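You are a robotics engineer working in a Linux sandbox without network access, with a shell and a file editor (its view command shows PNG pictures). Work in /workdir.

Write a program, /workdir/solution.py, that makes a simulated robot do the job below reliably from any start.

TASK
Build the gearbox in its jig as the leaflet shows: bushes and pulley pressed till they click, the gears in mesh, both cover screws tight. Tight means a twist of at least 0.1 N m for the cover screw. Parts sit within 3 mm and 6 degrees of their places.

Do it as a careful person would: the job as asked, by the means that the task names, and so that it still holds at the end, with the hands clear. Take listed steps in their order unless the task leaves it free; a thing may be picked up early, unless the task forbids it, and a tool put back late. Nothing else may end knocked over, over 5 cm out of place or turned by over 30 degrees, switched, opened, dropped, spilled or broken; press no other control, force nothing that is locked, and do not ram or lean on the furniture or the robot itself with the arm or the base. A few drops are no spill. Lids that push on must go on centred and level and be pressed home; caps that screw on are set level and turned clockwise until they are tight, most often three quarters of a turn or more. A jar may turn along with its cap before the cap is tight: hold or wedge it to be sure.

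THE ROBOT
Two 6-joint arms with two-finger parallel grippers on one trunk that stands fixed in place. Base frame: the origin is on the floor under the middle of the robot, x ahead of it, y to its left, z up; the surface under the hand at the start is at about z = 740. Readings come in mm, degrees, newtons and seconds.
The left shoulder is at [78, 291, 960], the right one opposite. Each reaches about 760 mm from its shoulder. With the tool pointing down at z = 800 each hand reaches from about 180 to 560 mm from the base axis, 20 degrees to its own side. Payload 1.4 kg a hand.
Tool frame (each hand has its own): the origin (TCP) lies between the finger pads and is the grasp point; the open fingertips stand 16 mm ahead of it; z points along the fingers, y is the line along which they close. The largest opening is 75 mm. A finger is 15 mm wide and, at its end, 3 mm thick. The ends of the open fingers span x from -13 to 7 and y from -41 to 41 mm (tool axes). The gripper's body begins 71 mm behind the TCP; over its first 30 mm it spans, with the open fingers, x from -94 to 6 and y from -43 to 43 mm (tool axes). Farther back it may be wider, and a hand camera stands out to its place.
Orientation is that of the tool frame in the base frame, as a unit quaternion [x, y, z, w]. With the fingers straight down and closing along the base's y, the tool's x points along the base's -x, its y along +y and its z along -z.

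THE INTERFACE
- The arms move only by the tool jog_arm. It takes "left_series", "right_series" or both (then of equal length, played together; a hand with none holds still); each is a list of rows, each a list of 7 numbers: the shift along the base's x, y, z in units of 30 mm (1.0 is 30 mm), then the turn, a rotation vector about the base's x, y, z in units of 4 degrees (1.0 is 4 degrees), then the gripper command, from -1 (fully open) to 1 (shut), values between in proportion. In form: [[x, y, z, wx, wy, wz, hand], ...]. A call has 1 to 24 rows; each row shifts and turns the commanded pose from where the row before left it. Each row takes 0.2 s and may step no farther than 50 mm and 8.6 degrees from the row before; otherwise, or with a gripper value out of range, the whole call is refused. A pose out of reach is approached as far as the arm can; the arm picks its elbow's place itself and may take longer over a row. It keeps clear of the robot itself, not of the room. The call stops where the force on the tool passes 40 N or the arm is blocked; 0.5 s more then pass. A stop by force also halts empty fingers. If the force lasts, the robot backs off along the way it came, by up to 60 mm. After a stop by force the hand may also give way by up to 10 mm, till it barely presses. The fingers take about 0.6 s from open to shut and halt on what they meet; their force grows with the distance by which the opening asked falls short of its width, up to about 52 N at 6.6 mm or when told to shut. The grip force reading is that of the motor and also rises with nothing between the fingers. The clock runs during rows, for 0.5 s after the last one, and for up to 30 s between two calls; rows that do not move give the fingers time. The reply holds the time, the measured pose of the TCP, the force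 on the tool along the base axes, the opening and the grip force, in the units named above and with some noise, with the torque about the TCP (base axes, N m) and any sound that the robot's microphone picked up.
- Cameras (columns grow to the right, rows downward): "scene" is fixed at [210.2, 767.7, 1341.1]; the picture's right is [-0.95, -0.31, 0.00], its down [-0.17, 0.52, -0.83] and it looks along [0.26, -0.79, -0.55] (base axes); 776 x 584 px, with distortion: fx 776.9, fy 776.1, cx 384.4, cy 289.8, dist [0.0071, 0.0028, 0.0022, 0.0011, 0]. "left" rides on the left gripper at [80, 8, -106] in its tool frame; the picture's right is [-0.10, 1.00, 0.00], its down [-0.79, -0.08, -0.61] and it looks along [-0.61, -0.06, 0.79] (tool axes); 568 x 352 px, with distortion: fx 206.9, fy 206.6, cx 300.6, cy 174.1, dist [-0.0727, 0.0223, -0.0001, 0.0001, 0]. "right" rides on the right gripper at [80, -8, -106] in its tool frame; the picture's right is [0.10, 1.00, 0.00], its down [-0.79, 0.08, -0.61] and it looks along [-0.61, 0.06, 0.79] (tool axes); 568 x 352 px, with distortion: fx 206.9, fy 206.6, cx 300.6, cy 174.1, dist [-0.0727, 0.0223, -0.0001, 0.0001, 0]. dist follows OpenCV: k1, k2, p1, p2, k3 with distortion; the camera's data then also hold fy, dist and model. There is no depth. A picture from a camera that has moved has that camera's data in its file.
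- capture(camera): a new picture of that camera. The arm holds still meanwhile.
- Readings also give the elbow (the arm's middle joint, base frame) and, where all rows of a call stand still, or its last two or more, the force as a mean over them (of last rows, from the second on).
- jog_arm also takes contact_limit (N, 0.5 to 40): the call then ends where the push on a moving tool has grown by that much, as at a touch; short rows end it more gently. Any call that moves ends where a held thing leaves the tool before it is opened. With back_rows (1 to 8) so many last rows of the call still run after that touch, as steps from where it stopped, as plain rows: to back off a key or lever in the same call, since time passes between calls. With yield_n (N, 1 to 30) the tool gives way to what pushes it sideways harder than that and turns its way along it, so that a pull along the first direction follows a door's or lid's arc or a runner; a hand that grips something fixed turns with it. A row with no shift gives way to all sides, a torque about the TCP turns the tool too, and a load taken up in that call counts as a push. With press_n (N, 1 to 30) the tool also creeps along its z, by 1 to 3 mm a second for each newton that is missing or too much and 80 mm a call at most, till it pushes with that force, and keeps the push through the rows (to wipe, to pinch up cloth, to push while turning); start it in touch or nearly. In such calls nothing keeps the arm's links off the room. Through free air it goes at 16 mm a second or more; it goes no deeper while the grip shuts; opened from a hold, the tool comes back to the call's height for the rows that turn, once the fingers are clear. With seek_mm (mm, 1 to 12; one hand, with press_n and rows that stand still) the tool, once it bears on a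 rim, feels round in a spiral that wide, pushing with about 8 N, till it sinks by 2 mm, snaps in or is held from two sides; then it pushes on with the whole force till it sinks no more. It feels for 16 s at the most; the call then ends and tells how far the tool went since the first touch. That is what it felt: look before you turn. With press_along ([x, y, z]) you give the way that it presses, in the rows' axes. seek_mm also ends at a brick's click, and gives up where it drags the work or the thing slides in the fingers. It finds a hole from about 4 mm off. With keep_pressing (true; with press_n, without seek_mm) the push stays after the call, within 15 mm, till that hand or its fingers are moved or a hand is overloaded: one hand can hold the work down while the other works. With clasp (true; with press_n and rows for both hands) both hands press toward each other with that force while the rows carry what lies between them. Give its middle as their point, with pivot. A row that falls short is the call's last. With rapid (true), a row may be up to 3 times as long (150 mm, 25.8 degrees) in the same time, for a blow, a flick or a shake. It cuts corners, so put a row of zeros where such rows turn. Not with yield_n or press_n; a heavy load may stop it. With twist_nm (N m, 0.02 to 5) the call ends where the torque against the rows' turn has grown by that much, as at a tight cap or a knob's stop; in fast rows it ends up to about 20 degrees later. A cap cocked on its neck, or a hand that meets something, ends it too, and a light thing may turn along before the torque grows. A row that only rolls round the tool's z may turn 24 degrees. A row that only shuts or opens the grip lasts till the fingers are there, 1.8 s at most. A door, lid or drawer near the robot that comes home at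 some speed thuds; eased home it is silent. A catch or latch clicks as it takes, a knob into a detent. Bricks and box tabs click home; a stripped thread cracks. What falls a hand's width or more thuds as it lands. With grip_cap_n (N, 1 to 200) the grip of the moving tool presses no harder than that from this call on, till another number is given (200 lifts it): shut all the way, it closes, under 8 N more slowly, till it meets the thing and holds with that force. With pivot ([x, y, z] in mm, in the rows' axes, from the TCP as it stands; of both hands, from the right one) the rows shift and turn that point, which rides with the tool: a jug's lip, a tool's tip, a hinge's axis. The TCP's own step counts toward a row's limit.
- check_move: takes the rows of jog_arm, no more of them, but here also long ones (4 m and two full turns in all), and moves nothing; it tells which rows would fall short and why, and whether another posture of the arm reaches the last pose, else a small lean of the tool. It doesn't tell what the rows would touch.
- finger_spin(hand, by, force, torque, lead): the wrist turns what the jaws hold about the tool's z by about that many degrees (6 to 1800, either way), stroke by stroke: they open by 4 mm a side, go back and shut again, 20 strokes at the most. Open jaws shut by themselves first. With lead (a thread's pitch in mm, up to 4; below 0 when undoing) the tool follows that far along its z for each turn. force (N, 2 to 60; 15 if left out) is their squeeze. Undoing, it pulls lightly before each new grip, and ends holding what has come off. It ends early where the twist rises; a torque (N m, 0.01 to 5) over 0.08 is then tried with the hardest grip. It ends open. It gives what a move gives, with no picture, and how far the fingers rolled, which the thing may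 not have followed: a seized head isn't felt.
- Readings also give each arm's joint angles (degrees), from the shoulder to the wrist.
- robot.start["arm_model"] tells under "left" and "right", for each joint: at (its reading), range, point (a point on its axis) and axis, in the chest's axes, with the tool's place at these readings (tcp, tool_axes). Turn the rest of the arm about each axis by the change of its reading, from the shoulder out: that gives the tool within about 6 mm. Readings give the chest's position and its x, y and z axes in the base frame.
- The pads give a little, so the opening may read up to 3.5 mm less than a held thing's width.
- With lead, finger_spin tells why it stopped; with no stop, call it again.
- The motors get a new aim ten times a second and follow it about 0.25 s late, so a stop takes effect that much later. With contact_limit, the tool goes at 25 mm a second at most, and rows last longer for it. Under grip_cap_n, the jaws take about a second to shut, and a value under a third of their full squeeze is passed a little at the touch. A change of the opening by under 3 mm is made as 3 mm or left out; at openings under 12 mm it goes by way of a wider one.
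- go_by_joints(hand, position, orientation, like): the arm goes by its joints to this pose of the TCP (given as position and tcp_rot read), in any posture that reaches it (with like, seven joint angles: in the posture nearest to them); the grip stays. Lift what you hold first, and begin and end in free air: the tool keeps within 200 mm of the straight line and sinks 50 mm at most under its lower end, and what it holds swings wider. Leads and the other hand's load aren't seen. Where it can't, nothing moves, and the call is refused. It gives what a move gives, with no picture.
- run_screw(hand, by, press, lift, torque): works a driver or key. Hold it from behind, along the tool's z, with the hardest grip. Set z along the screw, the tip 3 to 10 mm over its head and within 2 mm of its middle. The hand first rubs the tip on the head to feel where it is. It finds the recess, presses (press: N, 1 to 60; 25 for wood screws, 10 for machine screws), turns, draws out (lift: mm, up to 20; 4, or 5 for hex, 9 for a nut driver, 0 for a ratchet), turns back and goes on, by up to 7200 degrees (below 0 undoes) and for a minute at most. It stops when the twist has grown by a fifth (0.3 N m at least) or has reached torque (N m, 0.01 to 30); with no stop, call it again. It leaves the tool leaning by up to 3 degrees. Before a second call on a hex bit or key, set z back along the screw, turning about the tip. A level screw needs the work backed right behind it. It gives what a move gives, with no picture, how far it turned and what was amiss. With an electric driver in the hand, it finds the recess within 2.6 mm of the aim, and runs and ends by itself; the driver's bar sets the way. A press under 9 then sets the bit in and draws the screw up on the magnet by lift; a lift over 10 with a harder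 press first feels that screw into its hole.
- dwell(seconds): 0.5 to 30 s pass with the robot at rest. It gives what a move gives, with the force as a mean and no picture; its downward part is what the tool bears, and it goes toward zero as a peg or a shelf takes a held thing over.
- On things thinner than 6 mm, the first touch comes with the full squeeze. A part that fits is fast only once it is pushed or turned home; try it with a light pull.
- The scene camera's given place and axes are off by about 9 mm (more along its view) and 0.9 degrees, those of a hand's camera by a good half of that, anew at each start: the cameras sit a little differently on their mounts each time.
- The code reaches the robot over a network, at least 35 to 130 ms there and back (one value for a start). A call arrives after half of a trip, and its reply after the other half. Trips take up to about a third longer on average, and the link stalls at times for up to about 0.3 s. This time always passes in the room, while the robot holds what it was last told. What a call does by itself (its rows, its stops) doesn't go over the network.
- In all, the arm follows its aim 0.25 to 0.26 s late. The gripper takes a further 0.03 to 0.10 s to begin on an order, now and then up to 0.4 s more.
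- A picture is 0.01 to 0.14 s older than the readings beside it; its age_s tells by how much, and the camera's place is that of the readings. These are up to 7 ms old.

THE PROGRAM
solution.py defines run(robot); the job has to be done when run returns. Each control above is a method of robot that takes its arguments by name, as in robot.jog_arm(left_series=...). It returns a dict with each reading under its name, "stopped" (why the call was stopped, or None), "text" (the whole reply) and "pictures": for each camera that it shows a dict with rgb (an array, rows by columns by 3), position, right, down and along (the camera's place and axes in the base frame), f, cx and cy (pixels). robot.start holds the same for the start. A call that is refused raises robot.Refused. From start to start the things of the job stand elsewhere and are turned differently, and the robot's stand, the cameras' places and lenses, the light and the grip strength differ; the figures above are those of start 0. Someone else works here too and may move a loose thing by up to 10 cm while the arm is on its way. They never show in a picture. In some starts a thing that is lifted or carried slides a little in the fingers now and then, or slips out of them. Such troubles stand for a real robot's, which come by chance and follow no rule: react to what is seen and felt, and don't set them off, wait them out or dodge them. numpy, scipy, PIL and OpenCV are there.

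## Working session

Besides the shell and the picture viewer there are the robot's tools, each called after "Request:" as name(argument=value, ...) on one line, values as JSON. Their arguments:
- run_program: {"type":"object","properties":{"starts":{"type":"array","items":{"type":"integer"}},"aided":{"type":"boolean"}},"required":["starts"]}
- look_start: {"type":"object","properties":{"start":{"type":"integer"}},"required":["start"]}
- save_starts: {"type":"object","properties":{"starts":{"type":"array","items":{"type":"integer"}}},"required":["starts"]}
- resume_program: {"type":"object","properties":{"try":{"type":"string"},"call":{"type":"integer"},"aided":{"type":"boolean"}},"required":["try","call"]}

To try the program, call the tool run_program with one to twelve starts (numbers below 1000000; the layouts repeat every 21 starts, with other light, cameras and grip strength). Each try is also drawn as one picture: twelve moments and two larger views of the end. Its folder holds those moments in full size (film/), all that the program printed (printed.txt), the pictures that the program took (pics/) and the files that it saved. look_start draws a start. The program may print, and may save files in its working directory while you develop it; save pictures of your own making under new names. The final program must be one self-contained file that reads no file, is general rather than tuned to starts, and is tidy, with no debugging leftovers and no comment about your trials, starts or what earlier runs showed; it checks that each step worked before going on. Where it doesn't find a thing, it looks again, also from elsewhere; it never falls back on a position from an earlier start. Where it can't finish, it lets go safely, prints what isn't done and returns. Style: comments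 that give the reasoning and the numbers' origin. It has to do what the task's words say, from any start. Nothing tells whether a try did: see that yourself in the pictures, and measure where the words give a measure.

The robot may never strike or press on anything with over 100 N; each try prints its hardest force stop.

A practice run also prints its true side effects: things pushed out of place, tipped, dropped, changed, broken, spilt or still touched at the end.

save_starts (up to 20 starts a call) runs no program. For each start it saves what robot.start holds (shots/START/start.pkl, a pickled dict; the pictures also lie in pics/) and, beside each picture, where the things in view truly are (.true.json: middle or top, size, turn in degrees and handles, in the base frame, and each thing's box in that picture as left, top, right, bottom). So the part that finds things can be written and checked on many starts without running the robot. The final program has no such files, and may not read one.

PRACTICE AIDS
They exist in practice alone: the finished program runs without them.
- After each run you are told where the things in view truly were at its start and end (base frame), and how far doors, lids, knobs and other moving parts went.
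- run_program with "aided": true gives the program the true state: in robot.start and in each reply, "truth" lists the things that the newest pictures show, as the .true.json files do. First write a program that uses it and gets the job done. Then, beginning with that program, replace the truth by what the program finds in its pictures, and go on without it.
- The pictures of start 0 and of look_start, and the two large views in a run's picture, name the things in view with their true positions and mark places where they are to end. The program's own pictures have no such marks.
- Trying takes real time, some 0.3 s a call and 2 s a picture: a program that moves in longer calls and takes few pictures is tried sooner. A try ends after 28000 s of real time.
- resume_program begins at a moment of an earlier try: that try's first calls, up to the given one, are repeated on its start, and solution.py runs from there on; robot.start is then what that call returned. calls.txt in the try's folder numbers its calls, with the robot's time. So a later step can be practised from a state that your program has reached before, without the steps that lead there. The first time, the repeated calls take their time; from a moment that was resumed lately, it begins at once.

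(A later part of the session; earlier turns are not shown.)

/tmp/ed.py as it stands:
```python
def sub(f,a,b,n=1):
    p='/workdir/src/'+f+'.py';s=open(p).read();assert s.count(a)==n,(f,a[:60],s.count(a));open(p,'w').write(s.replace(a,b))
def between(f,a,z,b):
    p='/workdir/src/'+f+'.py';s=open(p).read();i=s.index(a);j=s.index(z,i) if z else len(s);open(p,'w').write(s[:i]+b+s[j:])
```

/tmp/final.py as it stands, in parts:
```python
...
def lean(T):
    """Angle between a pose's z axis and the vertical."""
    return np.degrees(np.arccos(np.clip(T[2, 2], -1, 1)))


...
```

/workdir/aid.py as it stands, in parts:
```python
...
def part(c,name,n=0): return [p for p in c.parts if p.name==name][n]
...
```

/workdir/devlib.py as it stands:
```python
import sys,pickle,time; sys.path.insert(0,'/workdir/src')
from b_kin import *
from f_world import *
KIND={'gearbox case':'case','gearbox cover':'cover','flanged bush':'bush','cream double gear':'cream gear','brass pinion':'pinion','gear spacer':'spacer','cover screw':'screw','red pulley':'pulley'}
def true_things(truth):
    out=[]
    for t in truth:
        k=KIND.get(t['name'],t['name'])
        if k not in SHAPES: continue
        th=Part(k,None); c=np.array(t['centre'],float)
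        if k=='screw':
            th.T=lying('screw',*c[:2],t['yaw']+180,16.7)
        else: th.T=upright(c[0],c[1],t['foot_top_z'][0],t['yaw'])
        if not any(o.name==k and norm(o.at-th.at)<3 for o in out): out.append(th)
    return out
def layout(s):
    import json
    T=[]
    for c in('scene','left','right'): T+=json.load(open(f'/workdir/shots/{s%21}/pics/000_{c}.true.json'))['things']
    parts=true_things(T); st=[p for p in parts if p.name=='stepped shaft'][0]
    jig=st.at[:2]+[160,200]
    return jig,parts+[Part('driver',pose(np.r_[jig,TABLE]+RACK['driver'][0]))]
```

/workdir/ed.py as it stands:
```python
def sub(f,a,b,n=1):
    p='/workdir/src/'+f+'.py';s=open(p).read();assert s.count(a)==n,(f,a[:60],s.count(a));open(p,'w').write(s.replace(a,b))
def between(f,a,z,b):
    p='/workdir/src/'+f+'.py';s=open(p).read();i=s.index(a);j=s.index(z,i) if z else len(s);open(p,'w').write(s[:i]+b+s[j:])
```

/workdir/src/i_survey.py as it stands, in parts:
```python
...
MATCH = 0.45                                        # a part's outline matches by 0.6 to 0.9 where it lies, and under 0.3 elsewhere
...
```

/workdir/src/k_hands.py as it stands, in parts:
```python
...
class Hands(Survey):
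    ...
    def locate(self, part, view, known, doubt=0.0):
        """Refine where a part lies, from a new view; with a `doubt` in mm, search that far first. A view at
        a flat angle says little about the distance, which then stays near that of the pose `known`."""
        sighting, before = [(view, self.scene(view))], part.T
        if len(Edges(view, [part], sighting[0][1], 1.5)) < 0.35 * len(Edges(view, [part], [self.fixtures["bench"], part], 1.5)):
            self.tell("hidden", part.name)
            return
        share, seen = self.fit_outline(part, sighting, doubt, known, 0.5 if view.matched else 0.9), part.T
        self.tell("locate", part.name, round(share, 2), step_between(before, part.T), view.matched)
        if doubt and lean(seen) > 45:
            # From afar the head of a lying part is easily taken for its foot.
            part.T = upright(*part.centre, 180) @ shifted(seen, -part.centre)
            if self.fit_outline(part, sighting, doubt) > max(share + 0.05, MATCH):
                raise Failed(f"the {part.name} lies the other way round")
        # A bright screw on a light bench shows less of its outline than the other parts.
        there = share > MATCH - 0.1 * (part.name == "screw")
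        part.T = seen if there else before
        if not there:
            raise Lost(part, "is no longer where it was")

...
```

```bash
cd /workdir && grep -nE "^(=====|LOST|FAILED|found in|found again|locate|hidden|SPOIL|candidate|press|on top)" runs/038_start100/log.txt | cut -c1-230 | tail -60; cat src/e_vision.py | sed -n 1,330p
```

```text
27:===== screw r y14 p50 at[663.  18. 755.] room5.9 least1.0 -> r y59 p50 at[395.  13. 755.] room6.0 least0.3 #47 t81 cpu40
28:locate screw 0.79 [ 0.3  1.1  0.1 -0.   0.   1.2] 564
29:hidden screw
30:hidden screw
40:===== case r y-3 p30 at[431.  80. 767.] room16.2 least0.5 -> r y0 p30 at[ 596. -126.  777.] room9.2 least0.3 #73 t146 cpu45
42:locate case 0.99 [ 0.3  0.3 -0.3  0.  -0.   0.1] 239
43:locate case 0.96 [-0.3 -0.1  0.3 -0.  -0.1 -0.1] 204
55:===== bush r y41 p50 at[707. -69. 764.] room4.8 least2.9 -> r y50 p50 at[420.  98. 764.] room15.2 least0.2 #101 t182 cpu48
56:locate bush 0.85 [-0.3 -0.3 -0.2 -0.   0.  -0. ] 90
58:locate bush 0.96 [ 0.6  0.8  0.5  0.  -0.   0. ] 212
59:locate bush 0.92 [ 0.3 -0.1 -0.1 -0.  -0.  -0. ] 170
69:===== bush r y50 p35 at[422. 100. 763.] room12.6 least0.2 -> r y20 p35 at[595. -31. 775.] room6.3 least0.4 #126 t216 cpu49
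70:locate bush 0.84 [-1.2 -1.7 -0.5 -0.   0.   0. ] 167
71:locate bush 0.93 [ 0.9  0.   0.1 -0.  -0.   0. ] 143
76:SPOIL lay [601.4 -41.5 758. ]
77:FAILED there is no clear way for the right arm #147 t267 cpu53
78:===== aside bush r y60 p35 at[423. 220. 763.] room12.2 least1.6 #147 t267 cpu53
82:===== bush r y34 p35 at[430. -46. 763.] room12.6 least0.2 -> r y20 p35 at[595. -31. 775.] room6.3 least0.4 #159 t282 cpu53
83:locate bush 0.88 [ 0.5  0.7 -0.1  0.   0.  -0. ] 337
84:locate bush 0.86 [ 0.1 -0.4  0.1  0.   0.   0. ] 308
94:on top [-0.5  0.1 -1.   0.1 -0.1 -0. ] [-1.4 -0.1  0.3]
96:press 24 [ 6.5  2.5  4.5  0.2 -1.  -0.5] [-4.1 -2.7  0.5] ['snap']
97:===== bush r y-96 p40 at[ 555. -306.  763.] room1.4 least2.1 -> r y9 p40 at[594. -62. 775.] room6.5 least0.3 #194 t327 cpu55
99:locate bush 0.73 [-0.2  0.3 -0.   0.  -0.   0. ] 475
100:locate bush 0.65 [ 0.1  1.  -0.1 -0.  -0.  -0. ] 273
101:locate bush 0.72 [ 0.1 -0.1 -0.1  0.   0.   0. ] 278
108:SPOIL stand
113:LOST the bush was spoilt #219 t363 cpu57
115:FAILED not to be found: bush #304 t531 cpu70
120:FAILED not to be found: bush #382 t693 cpu81
123:FAILED not to be found: bush #460 t854 cpu93
from c_shapes import *
from d_colours import *
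# ---------------------------------------------------------------- pictures and model fitting

class View:
    """One picture with the pose T of its camera (x right, y down, z along the view)."""

    def __init__(self, picture, side=None):
        self.side, self.rgb = side, picture["rgb"]
        self.height, self.width = self.rgb.shape[:2]
        self.focal = np.array([picture["f"], picture.get("fy", picture["f"])])
        self.centre = np.array([picture["cx"], picture["cy"]])
        self.dist = np.array(picture.get("dist", np.zeros(5)), float)
        axes = np.array([picture["right"], picture["down"], picture["along"]]).T
        self.given = pose(picture["position"], Rotation.from_matrix(axes).as_matrix())
        self.T, self.hands = self.given.copy(), []
        self.colour, self.likely = classify(self.rgb)
        light = (self.rgb / np.float32(255)) ** 2.2
        self.light = 2 * light - light.mean(2, keepdims=True)               # with hue counting double

    @property
    def eye(self):
        return self.T[:3, 3]

    def project(self, points):
        """Pixels of base-frame points; those behind or far beside the lens land far outside."""
        local = (np.atleast_2d(points) - self.eye) @ self.T[:3, :3]
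        depth = np.maximum(local[:, 2], 0.4 * norm(local[:, :2]) + 1e-6)
        x, y = local[:, 0] / depth, local[:, 1] / depth
        k1, k2, p1, p2, k3 = self.dist
        rr = x * x + y * y
        gain = 1 + rr * (k1 + rr * (k2 + rr * k3))
        bent = np.stack([x * gain + 2 * p1 * x * y + p2 * (rr + 2 * x * x),
                         y * gain + 2 * p2 * x * y + p1 * (rr + 2 * y * y)], axis=1)
        return bent * self.focal + self.centre

    def rays(self, pixels):
        flat = (np.atleast_2d(pixels) - self.centre) / self.focal
        flat = cv2.undistortPointsIter(flat[:, None], np.eye(3), self.dist, None, None,
                                       (cv2.TERM_CRITERIA_COUNT, 12, 0))[:, 0]
        return unit(np.c_[flat, np.ones(len(flat))]) @ self.T[:3, :3].T

    def open_to(self, things):
        """A mask of the pixels that none of the things covers."""
        pixels = np.dstack(np.meshgrid(np.arange(1.5, self.width, 4), np.arange(1.5, self.height, 4)))
        free = cast(self.eye, self.rays(pixels.reshape(-1, 2)), things)[2].reshape(pixels.shape[:2]) < 0
        return cv2.erode(cv2.resize(free.astype(np.uint8), None, fx=4, fy=4, interpolation=cv2.INTER_NEAREST), np.ones((7, 7)))

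    def cover_up(self, mask, thing):
        """Take a small thing out of such a mask."""
        for solid in thing.solids:
            pixels = self.project(apply(thing.T, solid.corners))
            if self.shows(pixels).any():
                outline = cv2.convexHull(np.rint(pixels).astype(np.int32))
                cv2.fillConvexPoly(mask, outline, 0)
                cv2.polylines(mask, [outline], True, 0, 5)

    def shows(self, pixels, margin=0):
        return ((pixels >= margin) & (pixels <= np.array([self.width, self.height]) - 1 - margin)).all(-1)

    def slopes(self, points):
        """Pixels per mm that each point moves along the base axes: n x 2 x 3."""
        here = self.project(points)
        return np.stack([(self.project(points + 0.01 * axis) - here) / 0.01 for axis in np.eye(3)], axis=2)


def sample(image, pixels):
    pixels = pixels.astype(np.float32)
    return cv2.remap(image, pixels[..., 0], pixels[..., 1], cv2.INTER_CUBIC, borderMode=cv2.BORDER_REPLICATE)


class Edges:
    """The outline points of some things that a view should show, given all the things there are."""

    def __init__(self, view, things, scene, spacing=2.5):
        self.view = view
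        points, tangents, owners, bevels = [np.zeros((0, 3))], [np.zeros((0, 3))], [np.zeros(0, int)], [np.zeros(0)]
        for thing in things:
            eye = apply(inverse(thing.T), view.eye)
            for solid in thing.solids:
                for p, t in solid.outline(eye, lambda at: spacing * norm(at - eye) / view.focal[0]):
                    points.append(apply(thing.T, p))
                    tangents.append(t @ thing.T[:3, :3].T)
                    owners.append(np.full(len(p), scene.index(thing)))
                    bevels.append(np.full(len(p), solid.bevel))
        points, tangents, owners = np.vstack(points), np.vstack(tangents), np.concatenate(owners)
        pixels = view.project(points)
        keep = view.shows(pixels, 4)
        self.points, self.pixels, self.owners = points[keep], pixels[keep], owners[keep]
        along = unit(view.project(self.points + 0.1 * tangents[keep]) - self.pixels)
        self.normals = along[:, ::-1] * [1, -1]
        # The models are good to half a millimetre, so close to the lens misses are counted in coarser pixels.
        distance = norm(self.points - view.eye)
        self.coarse = np.maximum(1, 0.53 * view.focal[0] / distance)
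        self.sides = np.zeros((len(self.points), 2), int)
        if not len(self.points):
            return
        # Probe 1.5 pixels to either side: an edge counts where two materials meet, one of them
        # this thing's, and nothing else stands in front.
        wide = 1.5 + 0.5 * np.concatenate(bevels)[keep] * view.focal[0] / distance
        probes = self.pixels + np.array([-wide, wide])[..., None] * self.normals
        depth, material, owner = (a.reshape(2, -1) for a in cast(view.eye, view.rays(probes.reshape(-1, 2)), scene))
        mine = owner == self.owners
        slack = 3 + 0.04 * distance
        hidden = ((depth < distance - np.where(mine, 2.5 * slack, slack)).any(0))
        self.sides = material.T
        self.keep(mine.any(0) & ~hidden & (material[0] != material[1]))

    def keep(self, which):
        for name in ("points", "pixels", "normals", "coarse", "sides", "owners"):
            setattr(self, name, getattr(self, name)[which])

    def __len__(self):
        return len(self.points)

    def agreement(self, pixels):
        """How well (0 to 1) the two materials flank each edge, were it at these pixels (... x n x 2)."""
        view, product = self.view, 1.0
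        for column, sign in enumerate((-1, 1)):
            u, v = np.moveaxis(np.rint(pixels + sign * 1.8 * self.normals).astype(int), -1, 0)
            u, v = u.clip(0, view.width - 1), v.clip(0, view.height - 1)
            own, rival = (view.likely[v, u, self.sides[:, side]] / 255 for side in (column, 1 - column))
            product = product * np.where(self.sides[:, column] == UNKNOWN, 1 - rival, own * (1 - 0.7 * rival))
        return np.sqrt(product)

    def measure(self, reach):
        """Search `reach` pixels across each edge. Gives the pixels found and their weights."""
        steps = np.arange(-reach - 2, reach + 2.01, 0.5)
        across = self.normals * self.coarse[:, None]
        line = self.pixels + steps[:, None, None] * across
        colour = sample(self.view.colour, line)
        change = norm(colour[2:] - colour[:-2])
        contrast = norm(colour[4:] - colour[:-4])[2:-2]
        fits = self.agreement(line[4:-4])
        score = fits * change[3:-3] / (change[3:-3] + 0.15) * np.exp(-0.3 * (steps[4:-4, None] / reach) ** 2)
        n, best = np.arange(len(self)), score.argmax(0)
        # A lens blurs the light itself, so the edge lies where that, not the picture's value, changes
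        # fastest from the one side's colour to the other's.
        light = sample(self.view.light, line)
        # Round steel fades into the bench that it mirrors, so there only the hue marks the edge.
        mirroring = (np.sort(self.sides, axis=1) == (GREEN, STEEL)).all(1)
        light[:, mirroring] /= np.maximum(light[:, mirroring].sum(2, keepdims=True), 1e-3)
        direction = unit(light[best + 7, n] - light[best + 1, n])
        near = np.clip(best + 4 + np.arange(-4, 5)[:, None], 1, len(steps) - 2)
        rate = np.sum((light[near + 1, n] - light[near - 1, n]) * direction, axis=2)
        top = rate[1:-1].argmax(0) + 1
        before, peak, after = rate[top - 1, n], rate[top, n], rate[top + 1, n]
        fine = np.clip(0.5 * (before - after) / np.minimum(before - 2 * peak + after, -1e-6), -1, 1)
        offset = steps[best + 4] + 0.5 * (top - 4 + fine)
        weight = fits[best, n] * np.clip(contrast[best, n] / 0.25, 0, 1)
        return self.pixels + offset[:, None] * across, np.where(weight > 0.15, weight, 0.0)


EDGE_NOISE = 0.5        # pixels; neighbouring edge points err together, so more than one point's scatter


def edge_rows(edges, found, points, about):
    """Misses in pixels of edge points now at `points`, and their change with a nudge about `about`."""
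    across = edges.normals / edges.coarse[:, None]
    miss = np.sum((found - edges.view.project(points)) * across, axis=1)
    slope = np.einsum("ni,nij->nj", across, edges.view.slopes(points))
    return miss, np.c_[slope, np.radians(np.cross(points - about, slope))]


def robust(miss, weight, reach):
    return weight / (1 + (miss / (0.25 + 0.17 * reach)) ** 2) ** 2 / EDGE_NOISE ** 2


def searches(start):
    """Search widths in pixels, narrowing from `start`."""
    return [r for r in (20, 12, 7, 4) if r < 1.4 * start] + [2.5, 1.5]


def swing_view(view, landmarks, scene, spread):
    """Turn a view's camera, by up to `spread` degrees each way, to where the landmarks match best."""
    edges = Edges(view, landmarks, scene, 5)
    if len(edges) < 10:
        return
    rows = np.radians(np.cross((edges.points - view.eye)[:, None], view.slopes(edges.points)))
    steps = np.linspace(-spread, spread, 2 * int(np.ceil(spread / 0.7)) + 1)
    turns = np.array(list(itertools.product(steps, repeat=3)))
    turns = turns[norm(turns) <= 1.1 * spread]
    scores = [edges.agreement(edges.pixels - np.einsum("nij,kj->kni", rows, some)).sum(1) for some in np.array_split(turns, 8)]
    view.T = nudged(view.T, np.r_[0, 0, 0, turns[np.concatenate(scores).argmax()]])


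def fit_view(view, landmarks, scene, prior, spread, start=4, nearest=-np.inf):
    """Move a view's camera till the landmarks' outlines match. The camera is expected at `prior`
    with the covariance `spread`; scene() lists all things that may hide the landmarks.

    Gives what the picture alone says (a stiffness and a pull at the pose found) and how many
    of how many edge points match."""
    stiffness = np.linalg.inv(spread)
    seen, matched, expected = np.zeros((6, 6)), 0, 0
    for reach in searches(start):
        edges = Edges(view, landmarks, scene(), 2.5 if reach < 4 else 4)
        edges.keep(edges.points[:, 2] > nearest)
        if len(edges) < 6:
            break
        found, weight = edges.measure(reach)
        for _ in range(4):
            miss, rows = edge_rows(edges, found, edges.points, view.eye)
            w = robust(miss, weight, reach)
            seen = (rows.T * w) @ rows
            view.T = nudged(view.T, np.linalg.solve(seen + stiffness, stiffness @ step_between(view.T, prior) - (rows.T * w) @ miss))
        matched, expected = int(np.sum((np.abs(miss) < 1) & (weight > 0))), len(edges)
    return seen, stiffness @ step_between(prior, view.T), matched, expected


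def disc(radius):
    """Level shifts of up to `radius` mm, about a pixel apart."""
    steps = np.linspace(-radius, radius, 2 * int(np.ceil(radius / 0.8)) + 1)
    return np.array([(x, y, 0) for x in steps for y in steps if np.hypot(x, y) <= 1.05 * radius])


def seek_thing(thing, sightings, shifts, turns=(0,), axis=UP):
    """Move a thing by that of the shifts, and that of the turns about `axis`, at which its outline
    is best flanked by the right colours."""
    start, middle, best = thing.T, apply(thing.T, thing.middle), -np.inf
    for angle in turns:
        thing.T = pose(middle, turn(angle * axis)) @ shifted(start, -middle)
        score = -1e-3 * norm(shifts)
        for view, scene in sightings:
            edges = Edges(view, [thing], scene, 1.5 if thing.reach < 40 else 5)
            if len(edges) > 3:
                score += edges.agreement(edges.pixels + np.einsum("nij,kj->kni", view.slopes(edges.points), shifts)).sum(1)
        if score.max() > best:
            best, found = score.max(), shifted(thing.T, shifts[score.argmax()])
    thing.T = found


def fit_thing(thing, sightings, spread, prior=None):
    """Move a thing till its outline matches in all sightings, each a view and the things it shows.

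    It is expected at `prior`, or else where it is now, with the covariance `spread`. Gives the share
    of the outline that matches."""
    prior, stiffness = thing.T if prior is None else prior, np.linalg.inv(spread)
    for reach in searches(4):
        measured = []
        for view, scene in sightings:
            edges = Edges(view, [thing], scene, 1.5 if thing.reach < 40 else 2.5)
            if len(edges) > 3:
                measured.append((edges, apply(inverse(thing.T), edges.points), *edges.measure(reach)))
        for _ in range(4):
            normal, wish, matched, expected = stiffness, stiffness @ step_between(thing.T, prior), 0, 0
            for edges, local, found, weight in measured:
                miss, rows = edge_rows(edges, found, apply(thing.T, local), thing.at)
                w = robust(miss, weight, reach) * (0.6 if thing.reach < 40 else 1)
                normal, wish = normal + (rows.T * w) @ rows, wish + (rows.T * w) @ miss
                matched, expected = matched + np.sum((np.abs(miss) < 1) & (weight > 0)), expected + len(edges)
            thing.T = nudged(thing.T, np.linalg.solve(normal, wish))
    return matched / max(expected, 8)


def level_edges_match(thing, view, scene, T, higher):
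    """How well (0 to 1) a view shows the level edges of a thing, were it so much `higher` than the pose T."""
    thing.T = shifted(T, higher * UP)
    edges = Edges(view, [thing], scene, 1.0)
    if not len(edges):
        return 0.0
    level = np.sum(unit(view.project(edges.points + UP) - edges.pixels) * edges.normals, axis=1) ** 2
    found, weight = edges.measure(2)
    return level @ (edges.agreement(edges.pixels) + weight * (norm(found - edges.pixels) < 1)) / 2 / max(level.sum(), 5)


def spread_of(R=np.eye(3), shift=(0, 0, 0), turns=(0, 0, 0), lever=(0, 0, 0)):
    """Covariance of a nudge whose standard deviations are given along the axes R. The turns are
    about a point from which `lever` leads to the pose's origin."""
    axes = np.kron(np.eye(2), R[:3, :3])
    axes[:3, 3:] = np.radians(np.cross(R[:3, :3].T, lever)).T
    return axes @ np.diag(np.maximum(np.r_[shift, turns], 0.01) ** 2) @ axes.T


class Chart:
    """A level grid on which several views are laid. Only what truly stands at the grid's height shows at
    the same place in all of them."""

    STEP = 1.5

    def __init__(self, low, high):
        self.low = np.asarray(low, float)
        self.points = np.dstack(np.meshgrid(*(np.arange(a, b, self.STEP) for a, b in zip(low, high)), indexing="ij"))

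    def shares(self, masks, height, materials):
        """How much each point looks like one of the materials. `masks` maps each view to its usable pixels."""
        points = np.c_[self.points.reshape(-1, 2), np.full(self.points[..., 0].size, TABLE + height)]
        total, weights = 0.0, 0.02
        for view, mask in masks.items():
            pixels = view.project(points).reshape(self.points.shape).astype(np.float32)
            # A view counts by its pixels per square mm there.
            weight = view.focal[0] ** 2 * (view.eye[2] - TABLE) / norm(points - view.eye).reshape(pixels.shape[:2]) ** 3
            weight = weight * cv2.remap(mask, pixels, None, cv2.INTER_NEAREST)
            total = total + weight * cv2.remap(view.likely[..., materials].max(2), pixels, None, cv2.INTER_LINEAR) / 255
            weights = weights + weight
        return total / weights

    def patches(self, shares, thinnest):
        """The points of each connected patch that is at least `thinnest` mm wide, largest first."""
        brush = cv2.getStructuringElement(cv2.MORPH_ELLIPSE, (2 * int(thinnest / self.STEP / 2) + 1,) * 2)
        count, labels = cv2.connectedComponents(cv2.morphologyEx((shares > 0.5).astype(np.uint8), cv2.MORPH_OPEN, brush))
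        return sorted((self.points[labels == n] for n in range(1, count)), key=len, reverse=True)

    def plate(self, view):
        """Where a view shows the jig's white plate with green all round it."""
        masks = {view: np.ones((view.height, view.width), np.uint8)}
        summed = lambda shares, x, y: cv2.boxFilter(shares, -1, (int(y / self.STEP), int(x / self.STEP)), normalize=False)
        plate, green = self.shares(masks, 10, [WHITE, BROWN]), self.shares(masks, 0, [GREEN])
        score = summed(plate - green, 96, 190) * (summed(green, 140, 234) - summed(green, 110, 204))
        return self.points.reshape(-1, 2)[score.argmax()]

    def foot_of_sheet(self, masks, width):
        """The middle and the yaw of the line on which a white sheet of this width stands, facing the robot."""
        white = self.shares(masks, 0, [WHITE, CREAM, STEEL]) - self.shares(masks, 0, [GREEN])
        along, behind = np.meshgrid(np.arange(-width / 2, width / 2, self.STEP), np.arange(-9, 9.1, self.STEP))
        best = -np.inf,
        for yaw in np.arange(-15, 15.1):
            cells = np.rint(np.dstack([behind, along]) @ turn((0, 0, yaw))[:2, :2].T / self.STEP).astype(int)
            half = np.abs(cells).max((0, 1))
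            kernel = np.zeros(2 * half + 1)
            kernel[cells[..., 0] + half[0], cells[..., 1] + half[1]] = np.sign(behind)
            score = cv2.filter2D(white, -1, kernel, borderType=cv2.BORDER_CONSTANT)
            best = max(best, (score.max(), *self.points.reshape(-1, 2)[score.argmax()], yaw))
        return best[1:]
```

```bash
cd /workdir && python3 - <<'E'
from ed import *
sub('k_hands', '''        # A bright screw on a light bench shows less of its outline than the other parts.
        there = share > MATCH - 0.1 * (part.name == "screw")
''', '''        # A lying part mirrors the bench, and so shows less of its outline than the others.
        there = share > MATCH - 0.12 * (lean(before) > 45)
''')
E
cat dry.py | head -50; (OMP_NUM_THREADS=1 timeout 500 python3 dry.py 0 4 real > d0.txt 2>&1 &) ; OMP_NUM_THREADS=1 timeout 500 python3 dry.py 16 20 real > d1.txt 2>&1; sleep 5; cat d0.txt d1.txt | cut -c1-200 | tail -30
```

```text
"""dry.py seed0 seed1 [real|rand]: kinematic dry run of the job (no pictures); real = the 21 layouts, rand = random layouts"""
import sys,time;sys.path.insert(0,'/workdir/src')
from dev_run import *
from devlib import layout
class Bot:
    class Refused(Exception): pass
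    def __init__(s):
        s.T={k:forward(k,np.array([15. if k=='left' else -15,0,95,72,0,0]))[0] for k in SIDES};s.o=dict(left=75,right=75);s.t=0;s.n=0;s.start=s.rep();s.width=9.2;s.short=0
    def rep(s,txt=''):
        r=dict(stopped=None,text=txt)
        for k in SIDES: r.update({k+'_position':s.T[k][:3,3],k+'_tcp_rot':Rotation.from_matrix(s.T[k][:3,:3]).as_quat(),k+'_opening':s.o[k],k+'_force':[0,0,0],k+'_ft_torque':[0,0,0]})
        return r
    def jog_arm(s,**k):
        side='left' if 'left_series' in k else 'right';rows=np.array(k[side+'_series']);assert len(rows)<=24;s.t+=.2*len(rows)+.6;s.n+=1
        for r in rows:
            T=nudged(s.T[side],r[:6]*[30,30,30,4,4,4])
            if joints_for(side,T)[1]<-.3: s.short+=1;return s.rep('out of reach')
            s.T[side]=T
        s.o[side]=max(37.5*(1-rows[-1,6]),s.width if rows[-1,6]==1 else 0);return s.rep('heard: snap')
class Dry(Job):
    truth=lambda s,p:''
    describe=Dev.describe
    def tell(s,*a):
        if a[0]=='=====': s.out.append('%s %s%s'%(a[1][:3],a[2][0],a[2].split()[2][1:])+('!%s'%a[2].split('room')[1][:3] if float(a[2].split('room')[1].split()[0])<3 else ''))
        elif a[0] in('FAILED','LOST'): s.out.append('<<%s>>'%a[1])
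        elif a[0] in('entry','back out'): s.out[-1]+='^' if a[0]=='entry' else '~'
        elif a[0]=='early': s.out.append('EARLY' if a[3] else 'NOEARLY')
        elif a[0]=='strokes': s.out.append('[%s%d/%d]'%(a[2][0],a[3],a[4][0]-a[4][1]))
        elif a[0]=='===== rake': s.out.append('RAKE %s %d'%(a[1],norm(a[2])))
        if s.verbose: print(*a)
    def look(s,arm): arm.place(arm.calibration.tool(arm.joints,arm.play));return True
    def locate(s,*a): pass
    def check_hold(s,arm): pass
    def confirm(s,*a): pass
    def measure(s,part,view,e): part.T=e;return 1,0
    def survey(s): pass
    def take(s,part,stop): s.robot.width=stop.grip.width;super().take(part,stop);s.robot.width=9.2 if 0 else stop.grip.width
    def run_down(s,screw,seat):
        screw.T=seat;arm,at,yaws=s.reach_for(screw,True);s.robot.width=9.2
        s.stroke(arm,[at(3,yaws[0])]+[at(3,y) for y in yaws],0,.1);arm.line(at(20,yaws[0]),30)
    def tighten(s,screw,seat):
        arm,at,yaws=s.reach_for(screw,False)
        s.stroke(arm,[at(.3,yaws[0])]+[at(0,y) for y in yaws],0,.1);arm.line(at(12,yaws[0]),30)
    def persist(s,work,*a):
        try: return work(*a)
        except Failed as t:
            s.tell('FAILED','%s @%s'%(t,[tuple((p.centre-s.jig)[:2].round().astype(int).tolist()) for p in s.loose(a[0].name)]));raise
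Arm.DRAG=Arm.DRAG*0;Arm.push=lambda *a,**k:0;Arm.bias=lambda s,j:0*j
def setup(seed,mode):
    g=np.random.default_rng(seed);j=Dry(Bot());j.out=[''];j.verbose=0
0 L0 OK |EARLY|scr l45|cas r45~^|bus l40~|bus l25|bus l30|ste l35^|sho l35~|bla r30^|cre l30~^|pin l40|spa r35|blu r35|cov l35^^|scr l-30|[l30/135]|[l15/35]|scr l-30|[r30/105]|[r25/35]|pul l30 t569 sh
1 L1 OK |cas l35^|bus l35~|bus r40|bus r35|ste l45^|sho r40~|bla r40^|cre l40~^|pin r50^~|spa r40|blu r35|cov l10^|cov l60~^^|scr l35|scr r-30|[l40/90]|[l30/35]|scr r30|scr l-25|[r40/90]|[r30/35]|pul 
2 L2 OK |RAKE bush 60|dri r50~|EARLY|bus r45~|cas l35^|bus l40~|bus r35|bus r40~|ste r40^|sho r35~|bla r35^|cre r40~^|pin l40|spa r35|blu r35|cov r50^^|scr r25|scr l-30|[l40/90]|[l30/35]|scr r-30|[r35
3 L3 OK |cas r50^|bus l40~|bus r40|bus r35~|ste l30^|sho l35~|bla l35^|cre l30~^|pin l25|spa l40|blu l30|cov l40^^|scr l-25|[l30/135]|[l20/35]|scr r5|scr l-30|[r35/90]|[l30/35]|pul l35~ t588 short1 cp
16 L16 OK |EARLY|scr r45!2.7|cas r30^|bus r50~|bus r35|bus r35|bus r40~|ste r35^|sho r35~|bla r30^|cre r35~^|pin r35|spa r45|blu r35|cov l65^^|scr l-30|[l45/90]|[l35/35]|scr l-20|[r35/105]|[r25/35]|pu
17 L17 OK |cas r25^|bus l30~|bus r40!1.1~|bus r45!2.8~^~|ste r20^|sho r20~|bla r15^|cre r20~^|pin r25|spa r20|blu r30|cov r35^^|scr r15~|scr l-30|[r30/135]|[r20/35]|scr r20|scr r-30~|[r25/165]|[r10/35
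18 L18 OK |cas r30^|bus r35~|bus r30|bus r35|ste r35^|sho r35~|bla r30^|cre r35~^|pin r40~~|spa r30|blu r40~|cov l60^^|scr r20|scr l-30|[l40/90]|[l35/35]|scr r35^|scr l-25|[r35/105]|[r25/35]|pul r35 t
19 L19 OK |EARLY|spa l40|cas l15~^|bus l35~|bus l25|bus l25|ste l25^|sho l30~|bla r25^|cre l20~^|pin l35~~|spa l25|blu l25|cov l25^^|scr r20|scr l-30|[l25/165]|[l10/35]|scr l-10|scr r-25|[r25/150]|[r1
```

```bash
cd /workdir && cat dev_run.py; ls src/ ; printf "import sys\nsys.path.insert(0,'/workdir')\nfrom dev_run import run\n" > solution.py; cat solution.py; rm -rf src_bak_039; cp -r src src_bak_039
```

```text
"""runs the job from src with logging; truth (if aided) is only logged"""
import sys,os,pickle,time,traceback; sys.path.insert(0,'/workdir/src')
from l_job import *
np.set_printoptions(linewidth=220,suppress=True,precision=1)
KIND={'gearbox case':'case','gearbox cover':'cover','flanged bush':'bush','cream double gear':'cream gear','brass pinion':'pinion','gear spacer':'spacer','cover screw':'screw','red pulley':'pulley','red cross screwdriver':'driver'}
def log(*a):
    with open('log.txt','a') as f: print(*[round(float(x),2) if isinstance(x,(float,np.floating)) else x for x in a],file=f)
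class Spy:
    cap=2000
    def __init__(s,robot): s.r=robot;s.start=robot.start;s.Refused=robot.Refused;s.known={};s.n=0;s.pics=0;s.truth=robot.start.get('truth');s.t=0
    def __getattr__(s,name):
        def f(**k):
            r=getattr(s.r,name)(**k);s.n+=1;s.last=r;s.t=r.get('time_s',s.t)
            if r.get('truth'): s.truth=r['truth']
            if s.t>s.cap: raise TimeoutError
            if name=='capture': s.pics+=1
            else:
                h=[l for l in r['text'].split('\n') if l.startswith('heard') or 'out of reach' in l]
                if h or r['stopped']: log('  !!',s.n,*h,(r['stopped'] or '')[:110])
            return r
        return f
JIG={0:(540,40),12:(540,40),15:(540,40),1:(590,-10),2:(590,-10),20:(590,-10),3:(540,90),4:(490,90),5:(490,-10),6:(490,40),19:(490,40),7:(590,-60),16:(590,-60),18:(590,-60),8:(490,-60),17:(490,-60),9:(540,-10),11:(540,-10),10:(590,-110),13:(540,-60),14:(540,-110)}
class Dev(Job):
    @property
    def off(s): return s.jig-[*JIG[int(os.getcwd().split('start')[-1])%21],740]
    def tell(s,*a):
        if a[0]=='look' and (a[2] and norm(a[4][:3])<1.5 or a[3]<25): return
        if a[0] in('candidate','fingers'): return
        log(*a,*(['#%d t%.0f cpu%.0f'%(s.robot.n,s.robot.t,time.process_time())] if a[0] in('=====','LOST','FAILED','strokes','jig','===== rake','===== aside') else []))
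    def truth(s,p):
        ts=[t for t in s.robot.truth or [] if KIND.get(t['name'],t['name'])==p.name]
        if not ts: return 'est %s'%p.centre
        t=min(ts,key=lambda t:norm(np.array(t['centre'])+s.off-p.centre))
        return 'true %s tilt %s yaw %s | err %s lean %.1f'%(np.array(t['centre']),t.get('tilt'),t.get('yaw'),p.centre-s.off-t['centre'],lean(p.T))
    def describe(s,st):
        T=st.T;yaw=heading(np.cross(T[:3,1],UP));p=np.degrees(np.arctan2(T[:3,2]@circle(np.radians(yaw)),-T[2,2]))
        return '%s y%d p%d at%s room%.1f least%.1f'%(st.arm.side[0],yaw,round(p),T[:3,3].round(),st.room,st.least)
    def look(s,arm):
        v=super().look(arm)
        with open('log.pkl','ab') as f: pickle.dump(dict(name='%d'%s.robot.n,count=s.robot.pics,pic={k:x for k,x in s.robot.last['pictures'][arm.side].items() if k!='rgb'},side=arm.side,T=v.T,opening=arm.opening,mount=arm.calibration.mount,jig=s.jig,truth=s.robot.truth,held=arm.held and arm.held.name,parts=[(p.name,p.T.copy()) for p in s.parts]),f)
        return v
def run(robot):
    j=Dev(Spy(robot))
    try: j.build()
    except Exception: log(traceback.format_exc());print('EXC')
    log('END calls',j.robot.n,'pics',j.robot.pics,'t',j.robot.t,'cpu',time.process_time(),'MB',__import__('resource').getrusage(0).ru_maxrss//1024)
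0_head.py
__pycache__
a_base.py
b_kin.py
c_shapes.py
d_colours.py
e_vision.py
f_world.py
g_arm.py
h_cell.py
i_survey.py
j_plan.py
k_hands.py
l_job.py
import sys
sys.path.insert(0,'/workdir')
from dev_run import run
```

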